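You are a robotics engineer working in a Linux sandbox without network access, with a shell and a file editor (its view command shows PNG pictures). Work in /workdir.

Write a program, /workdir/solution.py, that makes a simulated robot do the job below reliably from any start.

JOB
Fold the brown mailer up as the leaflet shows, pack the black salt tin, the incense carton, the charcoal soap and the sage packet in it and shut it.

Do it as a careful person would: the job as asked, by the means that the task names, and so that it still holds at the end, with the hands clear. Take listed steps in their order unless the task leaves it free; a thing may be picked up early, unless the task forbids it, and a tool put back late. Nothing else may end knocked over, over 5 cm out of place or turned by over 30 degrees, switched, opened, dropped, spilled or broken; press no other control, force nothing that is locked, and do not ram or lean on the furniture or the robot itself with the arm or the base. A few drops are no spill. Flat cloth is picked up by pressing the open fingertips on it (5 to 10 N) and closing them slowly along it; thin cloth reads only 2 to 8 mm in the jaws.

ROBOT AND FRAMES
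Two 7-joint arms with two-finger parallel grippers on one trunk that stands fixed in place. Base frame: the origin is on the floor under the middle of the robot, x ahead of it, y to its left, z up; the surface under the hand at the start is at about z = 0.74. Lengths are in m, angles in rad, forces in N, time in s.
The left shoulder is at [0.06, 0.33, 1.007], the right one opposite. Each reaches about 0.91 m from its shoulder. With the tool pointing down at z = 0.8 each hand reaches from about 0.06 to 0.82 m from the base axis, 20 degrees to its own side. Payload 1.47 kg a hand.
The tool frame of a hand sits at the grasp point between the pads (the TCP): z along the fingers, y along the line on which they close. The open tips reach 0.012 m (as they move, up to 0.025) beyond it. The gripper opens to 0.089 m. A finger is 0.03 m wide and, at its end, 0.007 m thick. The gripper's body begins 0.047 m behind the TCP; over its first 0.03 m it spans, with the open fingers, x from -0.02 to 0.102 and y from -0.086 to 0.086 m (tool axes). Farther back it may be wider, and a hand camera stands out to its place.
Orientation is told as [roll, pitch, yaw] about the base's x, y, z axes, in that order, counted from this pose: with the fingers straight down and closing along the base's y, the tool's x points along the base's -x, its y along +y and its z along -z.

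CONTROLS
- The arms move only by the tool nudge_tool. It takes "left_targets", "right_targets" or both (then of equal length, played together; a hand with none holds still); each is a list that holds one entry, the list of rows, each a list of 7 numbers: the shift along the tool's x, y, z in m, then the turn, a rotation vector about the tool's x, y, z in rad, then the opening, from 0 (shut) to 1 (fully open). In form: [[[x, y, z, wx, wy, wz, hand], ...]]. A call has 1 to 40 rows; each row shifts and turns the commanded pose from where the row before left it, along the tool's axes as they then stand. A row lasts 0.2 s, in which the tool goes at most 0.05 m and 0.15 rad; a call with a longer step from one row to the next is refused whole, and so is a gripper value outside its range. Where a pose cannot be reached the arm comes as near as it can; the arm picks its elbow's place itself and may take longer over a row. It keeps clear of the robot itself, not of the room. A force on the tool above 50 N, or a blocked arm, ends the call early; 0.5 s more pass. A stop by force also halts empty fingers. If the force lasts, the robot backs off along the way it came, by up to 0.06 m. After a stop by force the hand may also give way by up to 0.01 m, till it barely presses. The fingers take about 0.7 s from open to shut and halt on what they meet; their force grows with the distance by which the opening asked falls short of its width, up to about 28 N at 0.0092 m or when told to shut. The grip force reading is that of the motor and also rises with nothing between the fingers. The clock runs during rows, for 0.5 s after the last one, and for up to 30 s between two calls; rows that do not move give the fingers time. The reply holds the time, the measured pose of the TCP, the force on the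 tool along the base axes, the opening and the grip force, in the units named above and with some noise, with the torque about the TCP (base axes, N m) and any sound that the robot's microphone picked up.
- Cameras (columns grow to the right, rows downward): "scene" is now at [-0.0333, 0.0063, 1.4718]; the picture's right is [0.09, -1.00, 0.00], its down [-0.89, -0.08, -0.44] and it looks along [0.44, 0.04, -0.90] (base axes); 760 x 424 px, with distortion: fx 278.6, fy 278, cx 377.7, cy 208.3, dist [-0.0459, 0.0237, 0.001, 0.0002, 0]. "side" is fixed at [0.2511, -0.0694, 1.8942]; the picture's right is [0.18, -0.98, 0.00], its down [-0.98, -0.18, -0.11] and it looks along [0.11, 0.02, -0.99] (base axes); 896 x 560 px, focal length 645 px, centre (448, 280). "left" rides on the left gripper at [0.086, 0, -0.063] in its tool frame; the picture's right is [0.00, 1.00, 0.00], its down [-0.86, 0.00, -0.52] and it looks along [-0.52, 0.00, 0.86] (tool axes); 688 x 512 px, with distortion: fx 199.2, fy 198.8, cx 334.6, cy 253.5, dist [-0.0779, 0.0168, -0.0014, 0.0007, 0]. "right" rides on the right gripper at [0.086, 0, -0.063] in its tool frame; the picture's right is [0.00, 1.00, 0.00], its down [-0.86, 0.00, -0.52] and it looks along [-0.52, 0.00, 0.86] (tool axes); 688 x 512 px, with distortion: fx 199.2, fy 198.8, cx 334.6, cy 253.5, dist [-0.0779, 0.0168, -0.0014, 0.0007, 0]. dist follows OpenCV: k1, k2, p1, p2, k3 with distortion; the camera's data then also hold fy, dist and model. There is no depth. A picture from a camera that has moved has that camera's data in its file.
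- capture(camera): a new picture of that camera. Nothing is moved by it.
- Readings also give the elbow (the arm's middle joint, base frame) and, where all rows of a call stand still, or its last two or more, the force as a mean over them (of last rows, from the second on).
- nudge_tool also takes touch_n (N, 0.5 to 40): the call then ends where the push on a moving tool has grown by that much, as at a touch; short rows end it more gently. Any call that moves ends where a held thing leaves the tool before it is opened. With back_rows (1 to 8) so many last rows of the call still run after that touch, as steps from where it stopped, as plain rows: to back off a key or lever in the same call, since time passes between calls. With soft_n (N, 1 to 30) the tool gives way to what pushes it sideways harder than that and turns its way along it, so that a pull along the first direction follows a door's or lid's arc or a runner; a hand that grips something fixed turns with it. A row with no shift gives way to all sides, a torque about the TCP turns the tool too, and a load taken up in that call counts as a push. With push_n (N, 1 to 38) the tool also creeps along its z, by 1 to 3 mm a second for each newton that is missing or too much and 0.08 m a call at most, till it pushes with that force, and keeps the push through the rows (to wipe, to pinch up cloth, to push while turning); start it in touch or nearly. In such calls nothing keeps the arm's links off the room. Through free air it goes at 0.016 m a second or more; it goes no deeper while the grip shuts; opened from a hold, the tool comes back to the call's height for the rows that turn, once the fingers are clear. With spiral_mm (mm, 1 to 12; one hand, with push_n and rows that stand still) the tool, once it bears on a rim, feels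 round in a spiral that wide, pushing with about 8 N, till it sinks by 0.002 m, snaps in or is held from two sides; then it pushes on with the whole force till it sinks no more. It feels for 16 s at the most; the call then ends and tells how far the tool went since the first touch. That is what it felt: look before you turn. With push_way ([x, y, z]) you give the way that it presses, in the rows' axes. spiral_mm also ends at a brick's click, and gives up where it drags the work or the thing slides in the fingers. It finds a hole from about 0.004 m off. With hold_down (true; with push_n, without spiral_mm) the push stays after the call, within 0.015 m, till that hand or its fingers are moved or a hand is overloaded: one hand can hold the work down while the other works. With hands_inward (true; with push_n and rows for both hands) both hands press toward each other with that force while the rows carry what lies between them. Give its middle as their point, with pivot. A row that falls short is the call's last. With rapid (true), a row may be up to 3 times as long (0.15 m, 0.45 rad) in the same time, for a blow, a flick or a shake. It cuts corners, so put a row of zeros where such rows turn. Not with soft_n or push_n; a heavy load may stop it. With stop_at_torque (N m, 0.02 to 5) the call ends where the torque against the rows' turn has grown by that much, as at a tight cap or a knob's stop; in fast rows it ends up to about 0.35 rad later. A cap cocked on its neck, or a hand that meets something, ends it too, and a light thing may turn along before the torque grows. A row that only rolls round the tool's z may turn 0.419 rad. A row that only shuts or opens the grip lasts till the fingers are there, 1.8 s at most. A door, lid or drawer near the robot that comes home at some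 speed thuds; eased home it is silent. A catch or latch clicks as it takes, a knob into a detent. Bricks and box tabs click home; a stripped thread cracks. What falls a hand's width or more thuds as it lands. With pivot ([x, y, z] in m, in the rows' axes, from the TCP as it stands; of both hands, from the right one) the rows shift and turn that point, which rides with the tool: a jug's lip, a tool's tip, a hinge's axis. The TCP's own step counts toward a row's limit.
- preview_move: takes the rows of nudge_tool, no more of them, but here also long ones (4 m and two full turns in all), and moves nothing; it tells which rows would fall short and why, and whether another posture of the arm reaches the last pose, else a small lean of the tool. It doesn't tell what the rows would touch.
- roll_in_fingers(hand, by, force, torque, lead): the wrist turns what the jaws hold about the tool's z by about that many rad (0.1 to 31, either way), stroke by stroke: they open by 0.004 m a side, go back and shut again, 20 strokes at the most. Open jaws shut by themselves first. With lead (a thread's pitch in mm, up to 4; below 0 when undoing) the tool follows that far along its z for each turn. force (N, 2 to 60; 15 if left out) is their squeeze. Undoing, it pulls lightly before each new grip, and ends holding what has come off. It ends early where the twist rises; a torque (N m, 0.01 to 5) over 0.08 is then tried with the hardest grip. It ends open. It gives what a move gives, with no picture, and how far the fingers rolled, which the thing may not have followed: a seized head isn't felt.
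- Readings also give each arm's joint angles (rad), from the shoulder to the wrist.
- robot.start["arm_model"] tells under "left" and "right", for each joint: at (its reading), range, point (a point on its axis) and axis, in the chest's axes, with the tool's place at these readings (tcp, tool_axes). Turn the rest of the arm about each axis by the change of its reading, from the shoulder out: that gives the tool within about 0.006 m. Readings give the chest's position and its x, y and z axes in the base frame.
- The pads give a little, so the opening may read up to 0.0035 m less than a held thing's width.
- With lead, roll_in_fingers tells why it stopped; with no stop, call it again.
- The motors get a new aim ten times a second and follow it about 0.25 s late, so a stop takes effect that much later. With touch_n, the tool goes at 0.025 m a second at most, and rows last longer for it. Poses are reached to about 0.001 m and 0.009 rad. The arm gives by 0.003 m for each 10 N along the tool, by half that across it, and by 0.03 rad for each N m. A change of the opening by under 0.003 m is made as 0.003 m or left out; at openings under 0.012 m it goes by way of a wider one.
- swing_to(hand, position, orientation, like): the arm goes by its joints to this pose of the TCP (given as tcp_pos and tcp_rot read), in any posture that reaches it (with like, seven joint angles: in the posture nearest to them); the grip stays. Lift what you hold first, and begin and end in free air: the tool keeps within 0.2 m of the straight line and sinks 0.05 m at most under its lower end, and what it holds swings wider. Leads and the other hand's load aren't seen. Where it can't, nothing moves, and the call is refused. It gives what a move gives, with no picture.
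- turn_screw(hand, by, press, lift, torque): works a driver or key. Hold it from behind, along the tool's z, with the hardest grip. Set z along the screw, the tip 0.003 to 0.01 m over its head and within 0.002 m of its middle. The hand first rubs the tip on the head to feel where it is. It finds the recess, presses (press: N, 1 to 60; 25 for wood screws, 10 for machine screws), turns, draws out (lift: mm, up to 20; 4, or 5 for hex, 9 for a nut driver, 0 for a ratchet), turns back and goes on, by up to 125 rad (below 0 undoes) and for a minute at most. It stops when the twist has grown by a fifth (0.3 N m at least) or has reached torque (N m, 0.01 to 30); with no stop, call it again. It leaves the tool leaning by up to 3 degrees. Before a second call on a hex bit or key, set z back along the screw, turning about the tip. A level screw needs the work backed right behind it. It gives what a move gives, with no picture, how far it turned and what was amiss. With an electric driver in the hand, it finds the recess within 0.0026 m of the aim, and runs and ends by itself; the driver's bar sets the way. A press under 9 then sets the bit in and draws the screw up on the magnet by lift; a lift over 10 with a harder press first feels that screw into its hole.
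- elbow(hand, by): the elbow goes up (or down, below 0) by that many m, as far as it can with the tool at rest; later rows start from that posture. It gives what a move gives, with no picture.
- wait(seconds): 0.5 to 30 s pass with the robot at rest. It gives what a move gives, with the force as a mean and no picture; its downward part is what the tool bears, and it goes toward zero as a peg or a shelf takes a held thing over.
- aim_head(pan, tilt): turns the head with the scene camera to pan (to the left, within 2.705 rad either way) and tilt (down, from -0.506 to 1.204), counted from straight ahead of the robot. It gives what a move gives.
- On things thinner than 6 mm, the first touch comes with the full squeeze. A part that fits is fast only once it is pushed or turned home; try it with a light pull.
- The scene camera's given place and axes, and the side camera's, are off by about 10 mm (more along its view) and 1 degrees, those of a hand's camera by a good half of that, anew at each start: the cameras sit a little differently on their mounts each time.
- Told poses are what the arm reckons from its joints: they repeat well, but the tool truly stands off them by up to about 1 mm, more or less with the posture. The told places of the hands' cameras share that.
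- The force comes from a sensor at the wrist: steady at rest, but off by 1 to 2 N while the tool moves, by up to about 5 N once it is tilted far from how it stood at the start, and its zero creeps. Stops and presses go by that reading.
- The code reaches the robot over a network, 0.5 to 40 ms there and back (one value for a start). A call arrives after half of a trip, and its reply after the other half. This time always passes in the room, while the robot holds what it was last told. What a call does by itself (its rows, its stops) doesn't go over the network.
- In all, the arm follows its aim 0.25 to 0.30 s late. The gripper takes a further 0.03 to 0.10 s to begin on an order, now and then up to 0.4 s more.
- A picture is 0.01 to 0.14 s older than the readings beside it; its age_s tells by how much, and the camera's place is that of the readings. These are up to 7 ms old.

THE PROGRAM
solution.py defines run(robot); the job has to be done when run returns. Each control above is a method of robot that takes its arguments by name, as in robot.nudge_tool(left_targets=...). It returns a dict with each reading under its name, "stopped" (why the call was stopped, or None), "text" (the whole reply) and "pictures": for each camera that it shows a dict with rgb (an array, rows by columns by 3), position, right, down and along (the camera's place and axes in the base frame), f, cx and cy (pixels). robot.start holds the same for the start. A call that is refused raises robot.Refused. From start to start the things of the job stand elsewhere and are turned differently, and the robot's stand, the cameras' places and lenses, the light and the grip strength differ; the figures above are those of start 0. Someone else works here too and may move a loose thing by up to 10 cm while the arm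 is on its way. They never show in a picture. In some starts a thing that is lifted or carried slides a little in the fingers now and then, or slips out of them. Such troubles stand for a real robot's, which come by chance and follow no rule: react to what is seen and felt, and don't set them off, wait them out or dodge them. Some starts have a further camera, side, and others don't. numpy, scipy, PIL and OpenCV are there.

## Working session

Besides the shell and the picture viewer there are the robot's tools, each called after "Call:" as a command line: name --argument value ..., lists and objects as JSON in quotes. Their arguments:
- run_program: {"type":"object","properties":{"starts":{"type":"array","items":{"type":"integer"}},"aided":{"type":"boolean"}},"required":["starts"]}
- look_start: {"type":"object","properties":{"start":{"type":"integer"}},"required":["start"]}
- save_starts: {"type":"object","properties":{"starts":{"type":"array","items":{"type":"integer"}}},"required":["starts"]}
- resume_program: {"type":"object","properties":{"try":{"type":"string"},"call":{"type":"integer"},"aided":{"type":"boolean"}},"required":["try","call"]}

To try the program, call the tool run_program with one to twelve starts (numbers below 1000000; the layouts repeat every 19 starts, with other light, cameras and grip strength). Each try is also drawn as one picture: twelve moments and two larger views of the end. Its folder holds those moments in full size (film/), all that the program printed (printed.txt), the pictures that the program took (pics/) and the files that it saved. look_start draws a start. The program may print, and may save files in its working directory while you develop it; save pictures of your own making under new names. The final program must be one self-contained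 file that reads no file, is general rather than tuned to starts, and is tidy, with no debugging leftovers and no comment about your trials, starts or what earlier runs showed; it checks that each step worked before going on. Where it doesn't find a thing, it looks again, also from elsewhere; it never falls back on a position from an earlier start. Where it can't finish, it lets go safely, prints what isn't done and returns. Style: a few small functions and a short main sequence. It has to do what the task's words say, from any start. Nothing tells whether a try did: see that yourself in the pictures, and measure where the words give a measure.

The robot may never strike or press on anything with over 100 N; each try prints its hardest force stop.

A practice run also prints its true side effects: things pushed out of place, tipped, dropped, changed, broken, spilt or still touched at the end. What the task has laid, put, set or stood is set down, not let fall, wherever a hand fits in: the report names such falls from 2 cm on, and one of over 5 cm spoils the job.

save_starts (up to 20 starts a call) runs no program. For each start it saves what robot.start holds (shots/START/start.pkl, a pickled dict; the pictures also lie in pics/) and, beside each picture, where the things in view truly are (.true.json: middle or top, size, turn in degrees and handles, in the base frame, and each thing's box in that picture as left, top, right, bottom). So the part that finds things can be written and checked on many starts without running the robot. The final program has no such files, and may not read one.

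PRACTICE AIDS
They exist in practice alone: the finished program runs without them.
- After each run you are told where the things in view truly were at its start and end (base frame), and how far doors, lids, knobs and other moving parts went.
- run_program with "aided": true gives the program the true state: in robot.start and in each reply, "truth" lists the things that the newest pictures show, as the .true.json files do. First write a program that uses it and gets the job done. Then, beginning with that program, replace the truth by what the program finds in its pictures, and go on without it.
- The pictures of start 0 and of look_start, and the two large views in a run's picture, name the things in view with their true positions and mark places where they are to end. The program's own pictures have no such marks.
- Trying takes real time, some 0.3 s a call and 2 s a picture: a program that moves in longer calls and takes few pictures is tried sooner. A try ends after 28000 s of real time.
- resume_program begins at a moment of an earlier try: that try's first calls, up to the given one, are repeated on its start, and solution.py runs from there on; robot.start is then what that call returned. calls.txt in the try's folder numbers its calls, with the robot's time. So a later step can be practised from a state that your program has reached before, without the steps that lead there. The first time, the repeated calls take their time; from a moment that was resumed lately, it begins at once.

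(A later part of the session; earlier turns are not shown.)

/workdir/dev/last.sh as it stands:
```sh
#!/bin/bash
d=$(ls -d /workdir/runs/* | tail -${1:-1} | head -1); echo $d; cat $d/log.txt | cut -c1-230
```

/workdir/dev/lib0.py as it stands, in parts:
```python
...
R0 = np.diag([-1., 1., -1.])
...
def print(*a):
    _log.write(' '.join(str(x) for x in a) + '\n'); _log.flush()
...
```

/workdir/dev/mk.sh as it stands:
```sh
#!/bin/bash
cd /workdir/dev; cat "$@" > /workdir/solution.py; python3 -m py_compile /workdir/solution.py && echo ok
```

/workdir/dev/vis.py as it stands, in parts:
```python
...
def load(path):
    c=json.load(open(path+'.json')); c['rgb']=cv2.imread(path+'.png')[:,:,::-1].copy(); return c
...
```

```bash
cd /workdir/dev; cat > kin.py <<'E'
import numpy as np, pickle
from scipy.spatial.transform import Rotation as Rot
np.set_printoptions(suppress=True, precision=3, linewidth=200)
def rod(a, t):
    K = np.array([[0,-a[2],a[1]],[a[2],0,-a[0]],[-a[1],a[0],0]])
    return np.eye(3) + np.sin(t)*K + (1-np.cos(t))*K@K
class Arm:
    def __init__(s, m, chest=(0,0,1.007)):
        s.at=np.array(m['at']); s.pt=np.array(m['point'])+chest; s.ax=np.array(m['axis']); s.ax/=np.linalg.norm(s.ax,axis=1)[:,None]
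        s.tcp=np.array(m['tcp'])+chest; s.R=Rot.from_matrix(np.array(m['tool_axes']).T).as_matrix(); s.rng=np.array(m['range'])
    def fk(s,q):
        R=np.eye(3); t=np.zeros(3); P=[];Z=[]
        for i in range(7):
            P.append(R@s.pt[i]+t); Z.append(R@s.ax[i])
            Q=rod(s.ax[i],q[i]-s.at[i]); t=t+R@(s.pt[i]-Q@s.pt[i]); R=R@Q
        p=R@s.tcp+t; P=np.array(P); Z=np.array(Z)
        return p,R@s.R,np.vstack([np.cross(Z,p-P).T,Z.T]),P
    def step(s,q,p,R,W=None,it=3):
        W=np.ones(7) if W is None else W
        for _ in range(it):
            a,B,J,_=s.fk(q); e=np.r_[p-a,Rot.from_matrix(R@B.T).as_rotvec()]
            JW=J*W; q=q+JW.T@np.linalg.solve(JW@J.T+1e-6*np.eye(6),e)
        return q
def arms(k=17):
    m=pickle.load(open(f'/workdir/shots/{k}/start.pkl','rb'))['arm_model']
    return {h:Arm(m[h]) for h in m}
E
python3 - <<'E'
from kin import *
import json
a=arms(); D=json.load(open('../runs/014_start17/ik.json'))
for d in D[:40]:
    if d['h']!='left': continue
    A=a[d['h']]; q=np.array(d['q0']); p0,p1,R0,R1=map(np.array,(d['p0'],d['p1'],d['R0'],d['R1']))
    rv=Rot.from_matrix(R0.T@R1).as_rotvec()
    for t in np.linspace(0,1,21)[1:]: q=A.step(q,p0+(p1-p0)*t,R0@Rot.from_rotvec(rv*t).as_matrix(),it=2)
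    print(np.array(d['q1']), 'el',np.array(d['el']),'pinv el',A.fk(q)[3][3], 'dq',np.round(np.array(d['q1'])-q,2))
E
```

```text
[ 0.661 -0.328 -0.278  2.265 -0.099  1.192 -2.705] el [0.032 0.37  1.301] pinv el [0.033 0.37  1.301] dq [-0.   -0.    0.    0.   -0.   -0.    0.01]
[ 0.668  0.047 -0.229  2.316  0.101  0.932 -2.293] el [0.118 0.299 1.297] pinv el [0.118 0.3   1.297] dq [-0.01  0.    0.01 -0.   -0.    0.    0.  ]
[ 0.646  0.047 -0.218  2.098  0.157  1.15  -2.513] el [0.119 0.3   1.297] pinv el [0.119 0.3   1.297] dq [-0.01  0.    0.01 -0.   -0.   -0.    0.  ]
[ 0.585 -0.251 -0.295  2.379  0.335  1.019 -2.698] el [0.048 0.356 1.303] pinv el [0.049 0.356 1.303] dq [-0.   -0.    0.    0.    0.   -0.01 -0.  ]
[ 0.532 -0.36  -0.244  2.464  0.054  1.021 -2.704] el [0.019 0.369 1.299] pinv el [0.019 0.369 1.299] dq [ 0. -0. -0.  0.  0. -0. -0.]
[ 0.574 -0.363 -0.243  2.487  0.068  1.162 -2.798] el [0.02  0.371 1.299] pinv el [0.02  0.371 1.299] dq [ 0. -0. -0.  0.  0. -0. -0.]
[ 0.574 -0.363 -0.241  2.487  0.068  1.162 -2.798] el [0.02  0.371 1.299] pinv el [0.02  0.371 1.299] dq [-0. -0. -0.  0.  0. -0. -0.]
[ 0.611 -0.236 -0.131  2.69   0.201  0.51  -2.464] el [0.049 0.346 1.304] pinv el [0.05  0.346 1.304] dq [ 0.   -0.   -0.   -0.   -0.01  0.01  0.01]
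[ 0.482 -0.3   -0.23   2.545  0.117  0.913 -2.436] el [0.032 0.358 1.302] pinv el [0.033 0.358 1.302] dq [ 0. -0. -0.  0. -0. -0.  0.]
[ 0.532 -0.546 -0.25   2.777  0.199  0.611 -2.573] el [-0.027  0.396  1.284] pinv el [-0.027  0.396  1.284] dq [-0. -0.  0.  0. -0. -0.  0.]
[ 0.555 -0.597 -0.342  2.676  0.105  0.953 -2.819] el [-0.036  0.41   1.277] pinv el [-0.036  0.409  1.277] dq [ 0. -0. -0. -0. -0.  0. -0.]
[ 0.607 -0.386 -0.185  2.566 -0.016  1.056 -2.688] el [0.014 0.374 1.298] pinv el [0.014 0.373 1.298] dq [ 0. -0. -0.  0. -0. -0.  0.]
[ 0.607 -0.386 -0.187  2.566 -0.014  1.056 -2.688] el [0.014 0.374 1.298] pinv el [0.014 0.373 1.298] dq [-0. -0. -0.  0. -0. -0.  0.]
[ 0.604 -0.494 -0.18   2.62   0.052  0.815 -2.597] el [-0.012  0.391  1.289] pinv el [-0.013  0.391  1.289] dq [ 0.    0.   -0.   -0.01 -0.    0.01 -0.  ]
[ 0.599  0.002 -0.3    2.297  0.223  0.977 -2.667] el [0.111 0.314 1.3  ] pinv el [0.11  0.315 1.3  ] dq [ 0.  0. -0. -0. -0.  0. -0.]
[ 0.559 -0.295 -0.333  2.733  0.3    0.599 -2.709] el [0.037 0.365 1.302] pinv el [0.037 0.365 1.302] dq [-0.    0.    0.    0.   -0.01 -0.    0.01]
[ 0.592 -0.106 -0.119  2.265 -0.031  0.922 -2.423] el [0.081 0.324 1.304] pinv el [0.08  0.324 1.304] dq [-0.    0.    0.   -0.   -0.    0.01  0.  ]
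[ 0.73  -0.176 -0.44   2.541  0.405  0.6   -3.058] el [0.072 0.35  1.304] pinv el [0.07  0.344 1.304] dq [ 0.12 -0.01 -0.12  0.   -0.04 -0.01  0.03]
[ 0.728 -0.175 -0.438  2.541  0.403  0.602 -3.056] el [0.072 0.349 1.304] pinv el [0.071 0.35  1.304] dq [-0.    0.    0.   -0.   -0.01  0.    0.01]
[ 0.75   0.031 -0.408  2.332  0.36   0.846 -2.976] el [0.116 0.306 1.298] pinv el [0.116 0.306 1.298] dq [-0.01  0.    0.01 -0.   -0.    0.    0.  ]
```

```bash
cd /workdir
cd dev; cat > core.py <<'E'
import numpy as np, cv2
from scipy.spatial.transform import Rotation

HANDS = ('left', 'right')
SIDE = {'left': 1, 'right': -1}
DOWN = np.diag([-1., 1., -1.])      # tool axes with the fingers straight down
FULL = 0.0888                       # widest opening


def vec(*v):
    return np.array(v, float)


def rot(axis, deg):
    return Rotation.from_euler(axis, deg, degrees=True).as_matrix()


def rotvec(R):
    return Rotation.from_matrix(R).as_rotvec()


def turned(v):
    return Rotation.from_rotvec(v).as_matrix()


def reach(gap):
    """How far the fingertips stand beyond the TCP at this opening."""
    return np.sqrt(.055 ** 2 - (gap / 2 - .0089) ** 2) - .0299


class Arm:
    """Kinematics of one arm, from the robot's own model."""

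    def __init__(self, model, chest):
        self.at, self.range = np.array(model['at']), np.array(model['range'])
        self.points = np.array(model['point']) + chest
        self.axes = np.array(model['axis']) / np.linalg.norm(model['axis'], axis=1)[:, None]
        self.tcp = np.array(model['tcp']) + chest
        self.R = Rotation.from_matrix(np.array(model['tool_axes']).T).as_matrix()

    def forward(self, q):
        R, t, points, axes = np.eye(3), np.zeros(3), [], []
        for point, axis, Q in zip(self.points, self.axes, turned(self.axes * (q - self.at)[:, None])):
            points.append(R @ point + t)
            axes.append(R @ axis)
            t, R = t + R @ (point - Q @ point), R @ Q
        p, points, axes = R @ self.tcp + t, np.array(points), np.array(axes)
        return p, R @ self.R, np.vstack([np.cross(axes, p - points).T, axes.T]), points

    def solve(self, p, R, swivel=0.):
        """Joint angles for a pose, with the elbow up."""
        out = p - R[:, 2] * .2 - self.points[0]
        q = vec(np.arctan2(out[1], out[0]) * self.axes[0][2], 0, swivel, 2.2, 0, 1, 0)
        q[6] = rotvec(self.forward(q)[1].T @ R)[2] * np.sign(self.axes[6] @ self.R[:, 2])
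        free = [0, 1, 3, 4, 5, 6]
        for _ in range(80):
            a, B, J, _ = self.forward(q)
            err, J = np.r_[p - a, .3 * rotvec(R @ B.T)], J[:, free] * vec(1, 1, 1, .3, .3, .3)[:, None]
            if np.abs(err).max() < 1e-4:
                break
            step = J.T @ np.linalg.solve(J @ J.T + 2e-4 * np.eye(6), err)
            q[free] += step * min(1, .4 / np.abs(step).max())
        q[[4, 6]] = (q[[4, 6]] + np.pi) % (2 * np.pi) - np.pi
        return q


class Hands:
    """Both hands, moved by absolute poses (position, axes, opening) in the base frame."""

    def __init__(self, robot):
        self.robot, self.now = robot, robot.start
        chest = np.array(robot.start['chest position'])
        self.arm = {h: Arm(robot.start['arm_model'][h], chest) for h in HANDS}
        self.aim = {h: self.pose(h) for h in HANDS}
        self.gap = {h: self.now[h + '_opening'] for h in HANDS}

    def pose(self, hand):
        R = Rotation.from_euler('xyz', self.now[hand + '_tcp_rot']).as_matrix() @ DOWN
        return np.array(self.now[hand + '_tcp_pos']), R

    def force(self, hand):
        return np.array(self.now[hand + '_force'])

    def rows(self, hand, way, step, turn):
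        (p, R), gap, out = self.aim[hand], self.gap[hand], []
        for q, Q, g in way:
            spin = rotvec(R.T @ Q)
            n = int(max(1, np.ceil(np.linalg.norm(q - p) / step - 1e-6), np.ceil(np.linalg.norm(spin) / turn)))
            out += [(p + (q - p) * t, R @ turned(spin * t), gap + (g - gap) * t) for t in np.arange(1, n + 1) / n]
            p, R, gap = q, Q, g
        return out

    def go(self, step=.04, turn=.13, left=None, right=None, **options):
        """Lead one or both hands through lists of poses; True if the call was stopped early."""
        ways = {h: self.rows(h, w, step, turn) for h, w in zip(HANDS, (left, right)) if w}
        count = max(map(len, ways.values()))
        for first in range(0, count, 40):
            targets = {}
            for hand, way in ways.items():
                (p, R), rows = self.aim[hand], []
                for q, Q, gap in (way + way[-1:] * (count - len(way)))[first:first + 40]:
                    rows.append([*(R.T @ (q - p)), *rotvec(R.T @ Q), np.clip(gap / FULL, 0, 1)])
                    p, R = q, Q
                self.aim[hand], self.gap[hand] = (p, R), gap
                targets[hand + '_targets'] = [np.array(rows).tolist()]
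            self.now = self.robot.nudge_tool(**targets, **options)
            if self.now['stopped'] or 'push_n' in options:
                self.aim.update({h: self.pose(h) for h in ways})
            if self.now['stopped']:
                return True
        return False

    def move(self, hand, way, **options):
        return self.go(**{hand: way}, **options)

    def here(self, hand, shift=(0, 0, 0), gap=None):
        p, R = self.aim[hand]
        return p + shift, R, self.gap[hand] if gap is None else gap

    def swing(self, hand, pose, swivel=0.):
        """Go by the joints to a pose in free air, in the elbow-up posture."""
        p, R, gap = pose
        self.now = self.robot.swing_to(hand=hand, position=p.tolist(), like=self.arm[hand].solve(p, R, swivel).tolist(),
                                       orientation=Rotation.from_matrix(R @ DOWN).as_euler('xyz').tolist())
        self.aim[hand] = self.pose(hand) if self.now['stopped'] else (p, R)

    def touch(self, hand, shift, force=3, step=.04):
        return self.move(hand, [self.here(hand, shift)], touch_n=force, step=step)

    def hold_down(self, hand, force=20):
        way = self.aim[hand][1].T @ vec(0, 0, -1)
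        self.move(hand, [self.here(hand)] * 6, push_n=force, push_way=way.tolist(), hold_down=True)
E
cat > dbg.py <<'E'

import json, time
np.set_printoptions(suppress=True, precision=4, linewidth=200)
_log = open('log.txt', 'w')
def print(*a):
    _log.write(' '.join(str(x) for x in a) + '\n'); _log.flush()
def st(b, h, tag=''):
    r = b.now
    extra = r['text'].split('chest axes')[1].split('\n')[1:]
    extra = [e[:110] for e in extra if not e.startswith(('head pan', 'stops so')) and 'changed by as much' not in e]
    print(tag, h[0], np.array(r[h + '_tcp_pos']), 'err', np.round(1000*(np.array(r[h + '_tcp_pos'])-b.aim[h][0]),1), 'F', r[h + '_force'], 'op', r[h + '_opening'], 'ely', r[h + '_elbow'][1], 'j7', r[h+'_joint angles'][6], *extra)
TH = {}
def ang(b, cams=('side', 'scene'), tag=''):
    th = {}
    for c in cams:
        r = b.robot.capture(camera=c)
        for t in r.get('truth') or []: th[t['name']] = t
    TH.update(th)
    short = lambda n: ''.join(w[0] for w in n.replace('brown mailer ', '').split())
    m = th.get('brown mailer', {})
    print(tag, 'M', m.get('centre'), m.get('yaw'), m.get('tilt'), ' '.join('%s=%g' % (short(n), t['now']) for n, t in sorted(th.items()) if abs(t.get('now', 0)) > .25))
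    return th
E
cat > frame.py <<'E'


class Frame:
    """The mailer's frame: origin on the table under the middle of its floor, u toward the lid, v left."""

    def __init__(self, origin, yaw):
        self.origin, self.yaw, self.R = np.array(origin, float), yaw, rot('z', yaw)

    def point(self, u, v, z):
        return self.origin + self.R @ vec(u, v, z)

    def pose(self, at, yaw=0, lean=(0, 0), gap=0., finger=0):
        """The pose that puts a fingertip (-1, 1, or 0 for between them) at a point; the wrist leans toward u, v."""
        R = self.R @ turned(np.radians([-lean[1], lean[0], 0])) @ rot('z', yaw) @ DOWN
        return self.point(*at) - R @ vec(0, finger * gap / 2, reach(gap)), R, gap

    def tip(self, pose, gap, finger=0):
        return self.R.T @ (pose[0] + pose[1] @ vec(0, finger * gap / 2, reach(gap)) - self.origin)
E
cat > e5.py <<'E'
def run(robot):
    b = Hands(robot); M = Frame((.389, -.002, .74), 0)
    ALL = ('right', 'side', 'left')
    b.swing('left', M.pose((0, .2, .2), -90, (0, 10), FULL)); st(b, 'left'); print(b.now['left_joint angles'], b.now['time'])
    b.swing('right', M.pose((-.05, -.15, .2), 90, (0, 0), FULL)); st(b, 'right'); print(b.now['right_joint angles'], b.now['time'])
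    b.move('left', [M.pose((0, .08, .015), -90, (0, 12), FULL)]); st(b, 'left')
    b.hold_down('left'); st(b, 'left')
    # yaw 90: tool y = -u, so finger +1 is the one nearer the robot
    F = lambda u, z, lean=-3, v=-.03: M.pose((u, v, z), 90, (lean, 0), FULL, 1)
    b.move('right', [F(-.125, .05), F(-.125, .01)]); st(b, 'right')
    b.touch('right', (0, 0, -.02)); z0 = M.tip(b.aim['right'], FULL, 1)[2]; print('z0', z0)
    arc = lambda t, r, off=0: F(-.0563 - r*np.cos(np.radians(t)) - off*np.sin(np.radians(t)), z0 + r*np.sin(np.radians(t)) - off*np.cos(np.radians(t)))
    b.move('right', [arc(0, .0632-.003)]*2, step=.005); st(b, 'right')
    for t in (10, 20, 30, 38):
        b.move('right', [arc(t-5, .0602), arc(t, .0602)], step=.005); st(b, 'right'); ang(b, ('right',), t)
    b.move('right', [arc(30, .0602), arc(20, .0602), arc(20, .07)], step=.005); ang(b, ('right',), 'free')
    b.move('left', [M.pose((0, .08, .03), -90, (0, 12), FULL), M.pose((0, .19, .03), -90, (0, 5), FULL), M.pose((0, .19, .012), -90, (0, 5), FULL)])
    b.hold_down('left'); st(b, 'left')
    for t in (45, 60, 90, 120, 135, 150, 170):
        # the pad's plane touches the wall's top edge
        way = [F(-.128, .003)] + [F(-.0563 - .064*np.cos(np.radians(a)), max(.003, .064*np.sin(np.radians(a)) - .012)) for a in range(15, min(t, 90)+1, 15)]
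        way += [F(-.0563 - .05*np.cos(np.radians(a)) - .0015*np.sin(np.radians(a)), .0015 + .05*np.sin(np.radians(a)) - .0015*np.cos(np.radians(a))) for a in range(95, t+1, 5)]
        b.move('right', way + [way[-1]]*5, step=.012); st(b, 'right'); ang(b, ('right',), t)
        b.move('right', way[::-1], step=.012); ang(b, ('right', 'side'), 'free')
    robot.wait(seconds=25); ang(b, ('right', 'side'), 'later')
E
./mk.sh core.py dbg.py frame.py e5.py
```

```text
ok
```

Call:
run_program --starts '[0]' --aided true

```text
start 0: the program ran to its end; ended at 118 s after 57 calls; force stops 0; side effects: order box left inner is still touched; picture: runs/015_start0/film.png
truly, at the start (base frame, m): brown mailer middle [0.389, -0.002, 0.741], turned -90.0 degrees; black salt tin middle [0.355, 0.302, 0.749], turned -117.0 degrees; brown mailer inside top [0.393, -0.002, 0.743], turned -90.0 degrees; incense carton middle [0.323, 0.426, 0.749], turned -26.0 degrees; charcoal soap middle [0.357, -0.302, 0.749], turned -95.0 degrees; sage packet middle [0.313, -0.397, 0.749], turned 138.0 degrees; leaflet middle [0.595, -0.393, 0.873], turned -77.0 degrees; brown mailer right lid wing middle [0.563, -0.107, 0.741], turned to 0.0 degrees (shut 90.0, open 0.0); brown mailer right back ear middle [0.475, -0.117, 0.741], turned to 0.0 degrees (shut 90.0, open 0.0); brown mailer right inner wall middle [0.389, -0.196, 0.741], turned to 0.0 degrees (shut 90.0, open 0.0); brown mailer right wall top middle [0.389, -0.162, 0.741], turned to 0.0 degrees (shut 90.0, open 0.0); brown mailer left inner wall middle [0.389, 0.192, 0.741], turned to 0.0 degrees (shut 90.0, open 0.0); brown mailer left wall top middle [0.389, 0.158, 0.741], turned to 0.0 degrees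 (shut 90.0, open 0.0); brown mailer left outer wall middle [0.389, 0.123, 0.741], turned to -0.0 degrees (shut 90.0, open 0.0); brown mailer right outer wall middle [0.389, -0.127, 0.741], turned to -0.0 degrees (shut 90.0, open 0.0); brown mailer left back ear middle [0.475, 0.113, 0.741], turned to 0.0 degrees (shut 90.0, open 0.0)
truly, at the end (base frame, m): brown mailer middle [0.393, 0.002, 0.742], turned -90.0 degrees; black salt tin middle [0.355, 0.302, 0.749], turned -117.0 degrees; brown mailer inside top [0.397, 0.002, 0.743], turned -90.0 degrees; incense carton middle [0.323, 0.426, 0.749], turned -26.0 degrees; charcoal soap middle [0.298, -0.336, 0.749], turned -53.0 degrees; sage packet middle [0.312, -0.399, 0.749], turned 141.0 degrees; brown mailer left inner wall middle [0.393, 0.196, 0.741], turned to 0.1 degrees (shut 90.0, open 0.0); brown mailer left wall top middle [0.393, 0.162, 0.741], turned to -0.0 degrees (shut 90.0, open 0.0); brown mailer front wall middle [0.305, 0.002, 0.743], turned to 2.5 degrees (shut 90.0, open 0.0); brown mailer left outer wall middle [0.393, 0.127, 0.741], turned to -0.0 degrees (shut 90.0, open 0.0); brown mailer right front ear middle [0.307, -0.113, 0.743], turned to -0.1 degrees (shut 90.0, open 0.0); brown mailer left front ear middle [0.306, 0.117, 0.743], turned to 1.2 degrees (shut 90.0, open 0.0); brown mailer left back ear middle [0.48, 0.117, 0.742], turned to 1.0 degrees (shut 90.0, open 0.0); brown mailer right outer wall middle [0.393, -0.123, 0.742], turned to 0.0 degrees (shut 90.0, open 0.0); brown mailer right wall top middle [0.393, -0.158, 0.742], turned to -0.1 degrees (shut 90.0, open 0.0); brown mailer back wall middle [0.481, 0.002, 0.742], turned to -0.0 degrees (shut 90.0, open 0.0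)
truly, parts that move: brown mailer right lid wing turns from 90 (shut) to 0 (open) degrees: 0 at the start, 0 to 0 on the way, 0 at the end; brown mailer right back ear turns from 90 (shut) to 0 (open) degrees: 0 at the start, 0 to 0 on the way, 0 at the end; brown mailer right inner wall turns from 90 (shut) to 0 (open) degrees: 0 at the start, 0 to 0 on the way, 0 at the end; brown mailer right wall top turns from 90 (shut) to 0 (open) degrees: 0 at the start, -1.7 to 0 on the way, -0.1 at the end; brown mailer left inner wall turns from 90 (shut) to 0 (open) degrees: 0 at the start, 0 to 0.1 on the way, 0.1 at the end; brown mailer left wall top turns from 90 (shut) to 0 (open) degrees: 0 at the start, 0 to 0 on the way, -0 at the end; brown mailer left outer wall turns from 90 (shut) to 0 (open) degrees: -0 at the start, -0 to 3.4 on the way, -0 at the end; brown mailer right outer wall turns from 90 (shut) to 0 (open) degrees: -0 at the start, -6.7 to -0 on the way, 0 at the end
```

```bash
/workdir/dev/last.sh
```

```text
/workdir/runs/015_start0
 l [0.3889 0.2003 0.9517] err [-0.1  0.2 -0.2] F [0.3, 0.2, 0.2] op 0.0888 ely 0.349 j7 1.745
[0.272, -0.417, 0.009, 2.51, 0.202, 1.011, 1.745] 5.7
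 r [ 0.3382 -0.1523  0.9524] err [-0.8 -0.3  0.3] F [0.4, -0.1, -0.4] op 0.0888 ely -0.3789 j7 2.149
[0.6, -0.464, -0.028, 2.525, -0.016, 1.08, 2.149] 11.6
 l [0.3883 0.0803 0.7668] err [-0.7 -0.2 -0. ] F [-0.2, 0.2, 0.0] op 0.0888 ely 0.2782 j7 1.78
 l [0.3892 0.08   0.7571] err [0. 0. 0.] F [-6.5, 1.5, 20.2] op 0.0892 ely 0.2739 j7 1.773
 r [ 0.3074 -0.0315  0.7649] err [-0.3  0.5  0.5] F [0.2, -0.1, 0.3] op 0.0888 ely -0.2642 j7 2.592
z0 0.0006184407946753234
 r [ 0.3126 -0.0324  0.7549] err [-3.6 -0.4 -0.1] F [-6.5, -0.9, 3.5] op 0.0892 ely -0.2568 j7 2.597
 r [ 0.3141 -0.0328  0.763 ] err [-3.  -0.8 -2.5] F [-4.7, -0.6, -1.5] op 0.0888 ely -0.2613 j7 2.595
10 M [0.389, 0.002, 0.742] -91.0 0 fw=6.5 lbe=0.3 low=0.3 row=-0.7
 r [ 0.3169 -0.033   0.7726] err [-2.9 -1.  -3. ] F [-5.4, -0.8, -2.5] op 0.0888 ely -0.2669 j7 2.573
20 M [0.391, 0.002, 0.745] -90.0 2 fw=11 lbe=2.1 lfe=1.3 low=2.2 row=-4.9 rwt=-0.7
 r [ 0.3202 -0.0329  0.7824] err [-4.1 -0.9 -2.7] F [-6.2, -1.3, -2.6] op 0.0888 ely -0.271 j7 2.548
30 M [0.392, 0.002, 0.747] -90.0 3 fw=16.7 lbe=3.2 lfe=2 low=3.4 row=-6.7 rwt=-1.7
 r [ 0.329  -0.0322  0.7922] err [ 0.  -0.2  0.1] F [0.3, -0.2, -0.1] op 0.0888 ely -0.2751 j7 2.524
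38 M [0.393, 0.002, 0.742] -90.0 0 fw=2.5 lbe=1.1 lfe=1.3 low=0.6
free M [0.393, 0.002, 0.742] -90.0 0 fw=2.5 lbe=1.1 lfe=1.3 low=0.6
 l [0.389  0.1904 0.7552] err [0. 0. 0.] F [-6.6, 2.3, 19.9] op 0.0892 ely 0.2999 j7 1.763
 r [ 0.3309 -0.0314  0.7873] err [-0.3  0.6 -0.4] F [0.1, -0.2, -0.4] op 0.0888 ely -0.2721 j7 2.529
45 M [0.393, 0.002, 0.742] -90.0 0 fw=2.5 lbe=1.1 lfe=1.3
free M [0.393, 0.002, 0.742] -90.0 0 fw=2.5 lbe=1.1 lfe=1.3
 r [ 0.3444 -0.0313  0.7977] err [-0.   0.7 -0.1] F [-0.1, 0.0, -0.4] op 0.0888 ely -0.2738 j7 2.492
60 M [0.393, 0.002, 0.742] -90.0 0 fw=2.5 lbe=1.1 lfe=1.3
free M [0.393, 0.002, 0.742] -90.0 0 fw=2.5 lbe=1.1 lfe=1.3
 r [ 0.3766 -0.0315  0.8068] err [0.2 0.5 0.4] F [-0.1, -0.1, -0.5] op 0.0888 ely -0.2712 j7 2.429
90 M [0.393, 0.002, 0.742] -90.0 0 fw=2.5 lbe=1.1 lfe=1.3
free M [0.393, 0.002, 0.742] -90.0 0 fw=2.5 lbe=1.1 lfe=1.3
 r [ 0.3999 -0.0317  0.8003] err [-0.2  0.3  0.3] F [-0.1, 0.0, -0.3] op 0.0888 ely -0.263 j7 2.4
120 M [0.393, 0.002, 0.742] -90.0 0 fw=2.5 lbe=1.1 lfe=1.3
free M [0.393, 0.002, 0.742] -90.0 0 fw=2.5 lbe=1.1 lfe=1.3
 r [ 0.411  -0.0317  0.7927] err [0.3 0.3 0.4] F [0.1, 0.0, -0.1] op 0.0888 ely -0.258 j7 2.389
135 M [0.393, 0.002, 0.742] -90.0 0 fw=2.5 lbe=1 lfe=1.3
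free M [0.393, 0.002, 0.742] -90.0 0 fw=2.5 lbe=1 lfe=1.3
 r [ 0.419  -0.0311  0.7832] err [0.  0.9 1. ] F [0.1, -0.4, -0.1] op 0.0888 ely -0.2531 j7 2.384
150 M [0.393, 0.002, 0.742] -90.0 0 fw=2.5 lbe=1 lfe=1.3
free M [0.393, 0.002, 0.742] -90.0 0 fw=2.5 lbe=1 lfe=1.3
 r [ 0.4251 -0.0316  0.7668] err [-0.3  0.4  0.7] F [0.0, -0.2, -0.3] op 0.0888 ely -0.2448 j7 2.384
170 M [0.393, 0.002, 0.742] -90.0 0 fw=2.5 lbe=1 lfe=1.3
free M [0.393, 0.002, 0.742] -90.0 0 fw=2.5 lbe=1 lfe=1.3
later M [0.393, 0.002, 0.742] -90.0 0 fw=2.5 lbe=1 lfe=1.2
```

```bash
cd /workdir; ls; ls dev; cat dev/core.py
```

```text
__pycache__
dev
pics
runs
shots
solution.py
start0
tmp
core.py
dbg.py
e1.py
e2.py
e3.py
e4.py
e5.py
frame.py
kin.py
last.sh
lib0.py
mk.sh
vis.py
import numpy as np, cv2
from scipy.spatial.transform import Rotation

HANDS = ('left', 'right')
SIDE = {'left': 1, 'right': -1}
DOWN = np.diag([-1., 1., -1.])      # tool axes with the fingers straight down
FULL = 0.0888                       # widest opening


def vec(*v):
    return np.array(v, float)


def rot(axis, deg):
    return Rotation.from_euler(axis, deg, degrees=True).as_matrix()


def rotvec(R):
    return Rotation.from_matrix(R).as_rotvec()


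def turned(v):
    return Rotation.from_rotvec(v).as_matrix()


def reach(gap):
    """How far the fingertips stand beyond the TCP at this opening."""
    return np.sqrt(.055 ** 2 - (gap / 2 - .0089) ** 2) - .0299


class Arm:
    """Kinematics of one arm, from the robot's own model."""

    def __init__(self, model, chest):
        self.at, self.range = np.array(model['at']), np.array(model['range'])
        self.points = np.array(model['point']) + chest
        self.axes = np.array(model['axis']) / np.linalg.norm(model['axis'], axis=1)[:, None]
        self.tcp = np.array(model['tcp']) + chest
        self.R = Rotation.from_matrix(np.array(model['tool_axes']).T).as_matrix()

    def forward(self, q):
        R, t, points, axes = np.eye(3), np.zeros(3), [], []
        for point, axis, Q in zip(self.points, self.axes, turned(self.axes * (q - self.at)[:, None])):
            points.append(R @ point + t)
            axes.append(R @ axis)
            t, R = t + R @ (point - Q @ point), R @ Q
        p, points, axes = R @ self.tcp + t, np.array(points), np.array(axes)
        return p, R @ self.R, np.vstack([np.cross(axes, p - points).T, axes.T]), points

    def solve(self, p, R, swivel=0.):
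        """Joint angles for a pose, with the elbow up."""
        out = p - R[:, 2] * .2 - self.points[0]
        q = vec(np.arctan2(out[1], out[0]) * self.axes[0][2], 0, swivel, 2.2, 0, 1, 0)
        q[6] = rotvec(self.forward(q)[1].T @ R)[2] * np.sign(self.axes[6] @ self.R[:, 2])
        free = [0, 1, 3, 4, 5, 6]
        for _ in range(80):
            a, B, J, _ = self.forward(q)
            err, J = np.r_[p - a, .3 * rotvec(R @ B.T)], J[:, free] * vec(1, 1, 1, .3, .3, .3)[:, None]
            if np.abs(err).max() < 1e-4:
                break
            step = J.T @ np.linalg.solve(J @ J.T + 2e-4 * np.eye(6), err)
            q[free] += step * min(1, .4 / np.abs(step).max())
        q[[4, 6]] = (q[[4, 6]] + np.pi) % (2 * np.pi) - np.pi
        return q


class Hands:
    """Both hands, moved by absolute poses (position, axes, opening) in the base frame."""

    def __init__(self, robot):
        self.robot, self.now = robot, robot.start
        chest = np.array(robot.start['chest position'])
        self.arm = {h: Arm(robot.start['arm_model'][h], chest) for h in HANDS}
        self.aim = {h: self.pose(h) for h in HANDS}
        self.gap = {h: self.now[h + '_opening'] for h in HANDS}

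    def pose(self, hand):
        R = Rotation.from_euler('xyz', self.now[hand + '_tcp_rot']).as_matrix() @ DOWN
        return np.array(self.now[hand + '_tcp_pos']), R

    def force(self, hand):
        return np.array(self.now[hand + '_force'])

    def rows(self, hand, way, step, turn):
        (p, R), gap, out = self.aim[hand], self.gap[hand], []
        for q, Q, g in way:
            spin = rotvec(R.T @ Q)
            n = int(max(1, np.ceil(np.linalg.norm(q - p) / step - 1e-6), np.ceil(np.linalg.norm(spin) / turn)))
            out += [(p + (q - p) * t, R @ turned(spin * t), gap + (g - gap) * t) for t in np.arange(1, n + 1) / n]
            p, R, gap = q, Q, g
        return out

    def go(self, step=.04, turn=.13, left=None, right=None, **options):
        """Lead one or both hands through lists of poses; True if the call was stopped early."""
        ways = {h: self.rows(h, w, step, turn) for h, w in zip(HANDS, (left, right)) if w}
        count = max(map(len, ways.values()))
        for first in range(0, count, 40):
            targets = {}
            for hand, way in ways.items():
                (p, R), rows = self.aim[hand], []
                for q, Q, gap in (way + way[-1:] * (count - len(way)))[first:first + 40]:
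                    rows.append([*(R.T @ (q - p)), *rotvec(R.T @ Q), np.clip(gap / FULL, 0, 1)])
                    p, R = q, Q
                self.aim[hand], self.gap[hand] = (p, R), gap
                targets[hand + '_targets'] = [np.array(rows).tolist()]
            self.now = self.robot.nudge_tool(**targets, **options)
            if self.now['stopped'] or 'push_n' in options:
                self.aim.update({h: self.pose(h) for h in ways})
            if self.now['stopped']:
                return True
        return False

    def move(self, hand, way, **options):
        return self.go(**{hand: way}, **options)

    def here(self, hand, shift=(0, 0, 0), gap=None):
        p, R = self.aim[hand]
        return p + shift, R, self.gap[hand] if gap is None else gap

    def swing(self, hand, pose, swivel=0.):
        """Go by the joints to a pose in free air, in the elbow-up posture."""
        p, R, gap = pose
        self.now = self.robot.swing_to(hand=hand, position=p.tolist(), like=self.arm[hand].solve(p, R, swivel).tolist(),
                                       orientation=Rotation.from_matrix(R @ DOWN).as_euler('xyz').tolist())
        self.aim[hand] = self.pose(hand) if self.now['stopped'] else (p, R)

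    def touch(self, hand, shift, force=3, step=.04):
        return self.move(hand, [self.here(hand, shift)], touch_n=force, step=step)

    def hold_down(self, hand, force=20):
        way = self.aim[hand][1].T @ vec(0, 0, -1)
        self.move(hand, [self.here(hand)] * 6, push_n=force, push_way=way.tolist(), hold_down=True)
```

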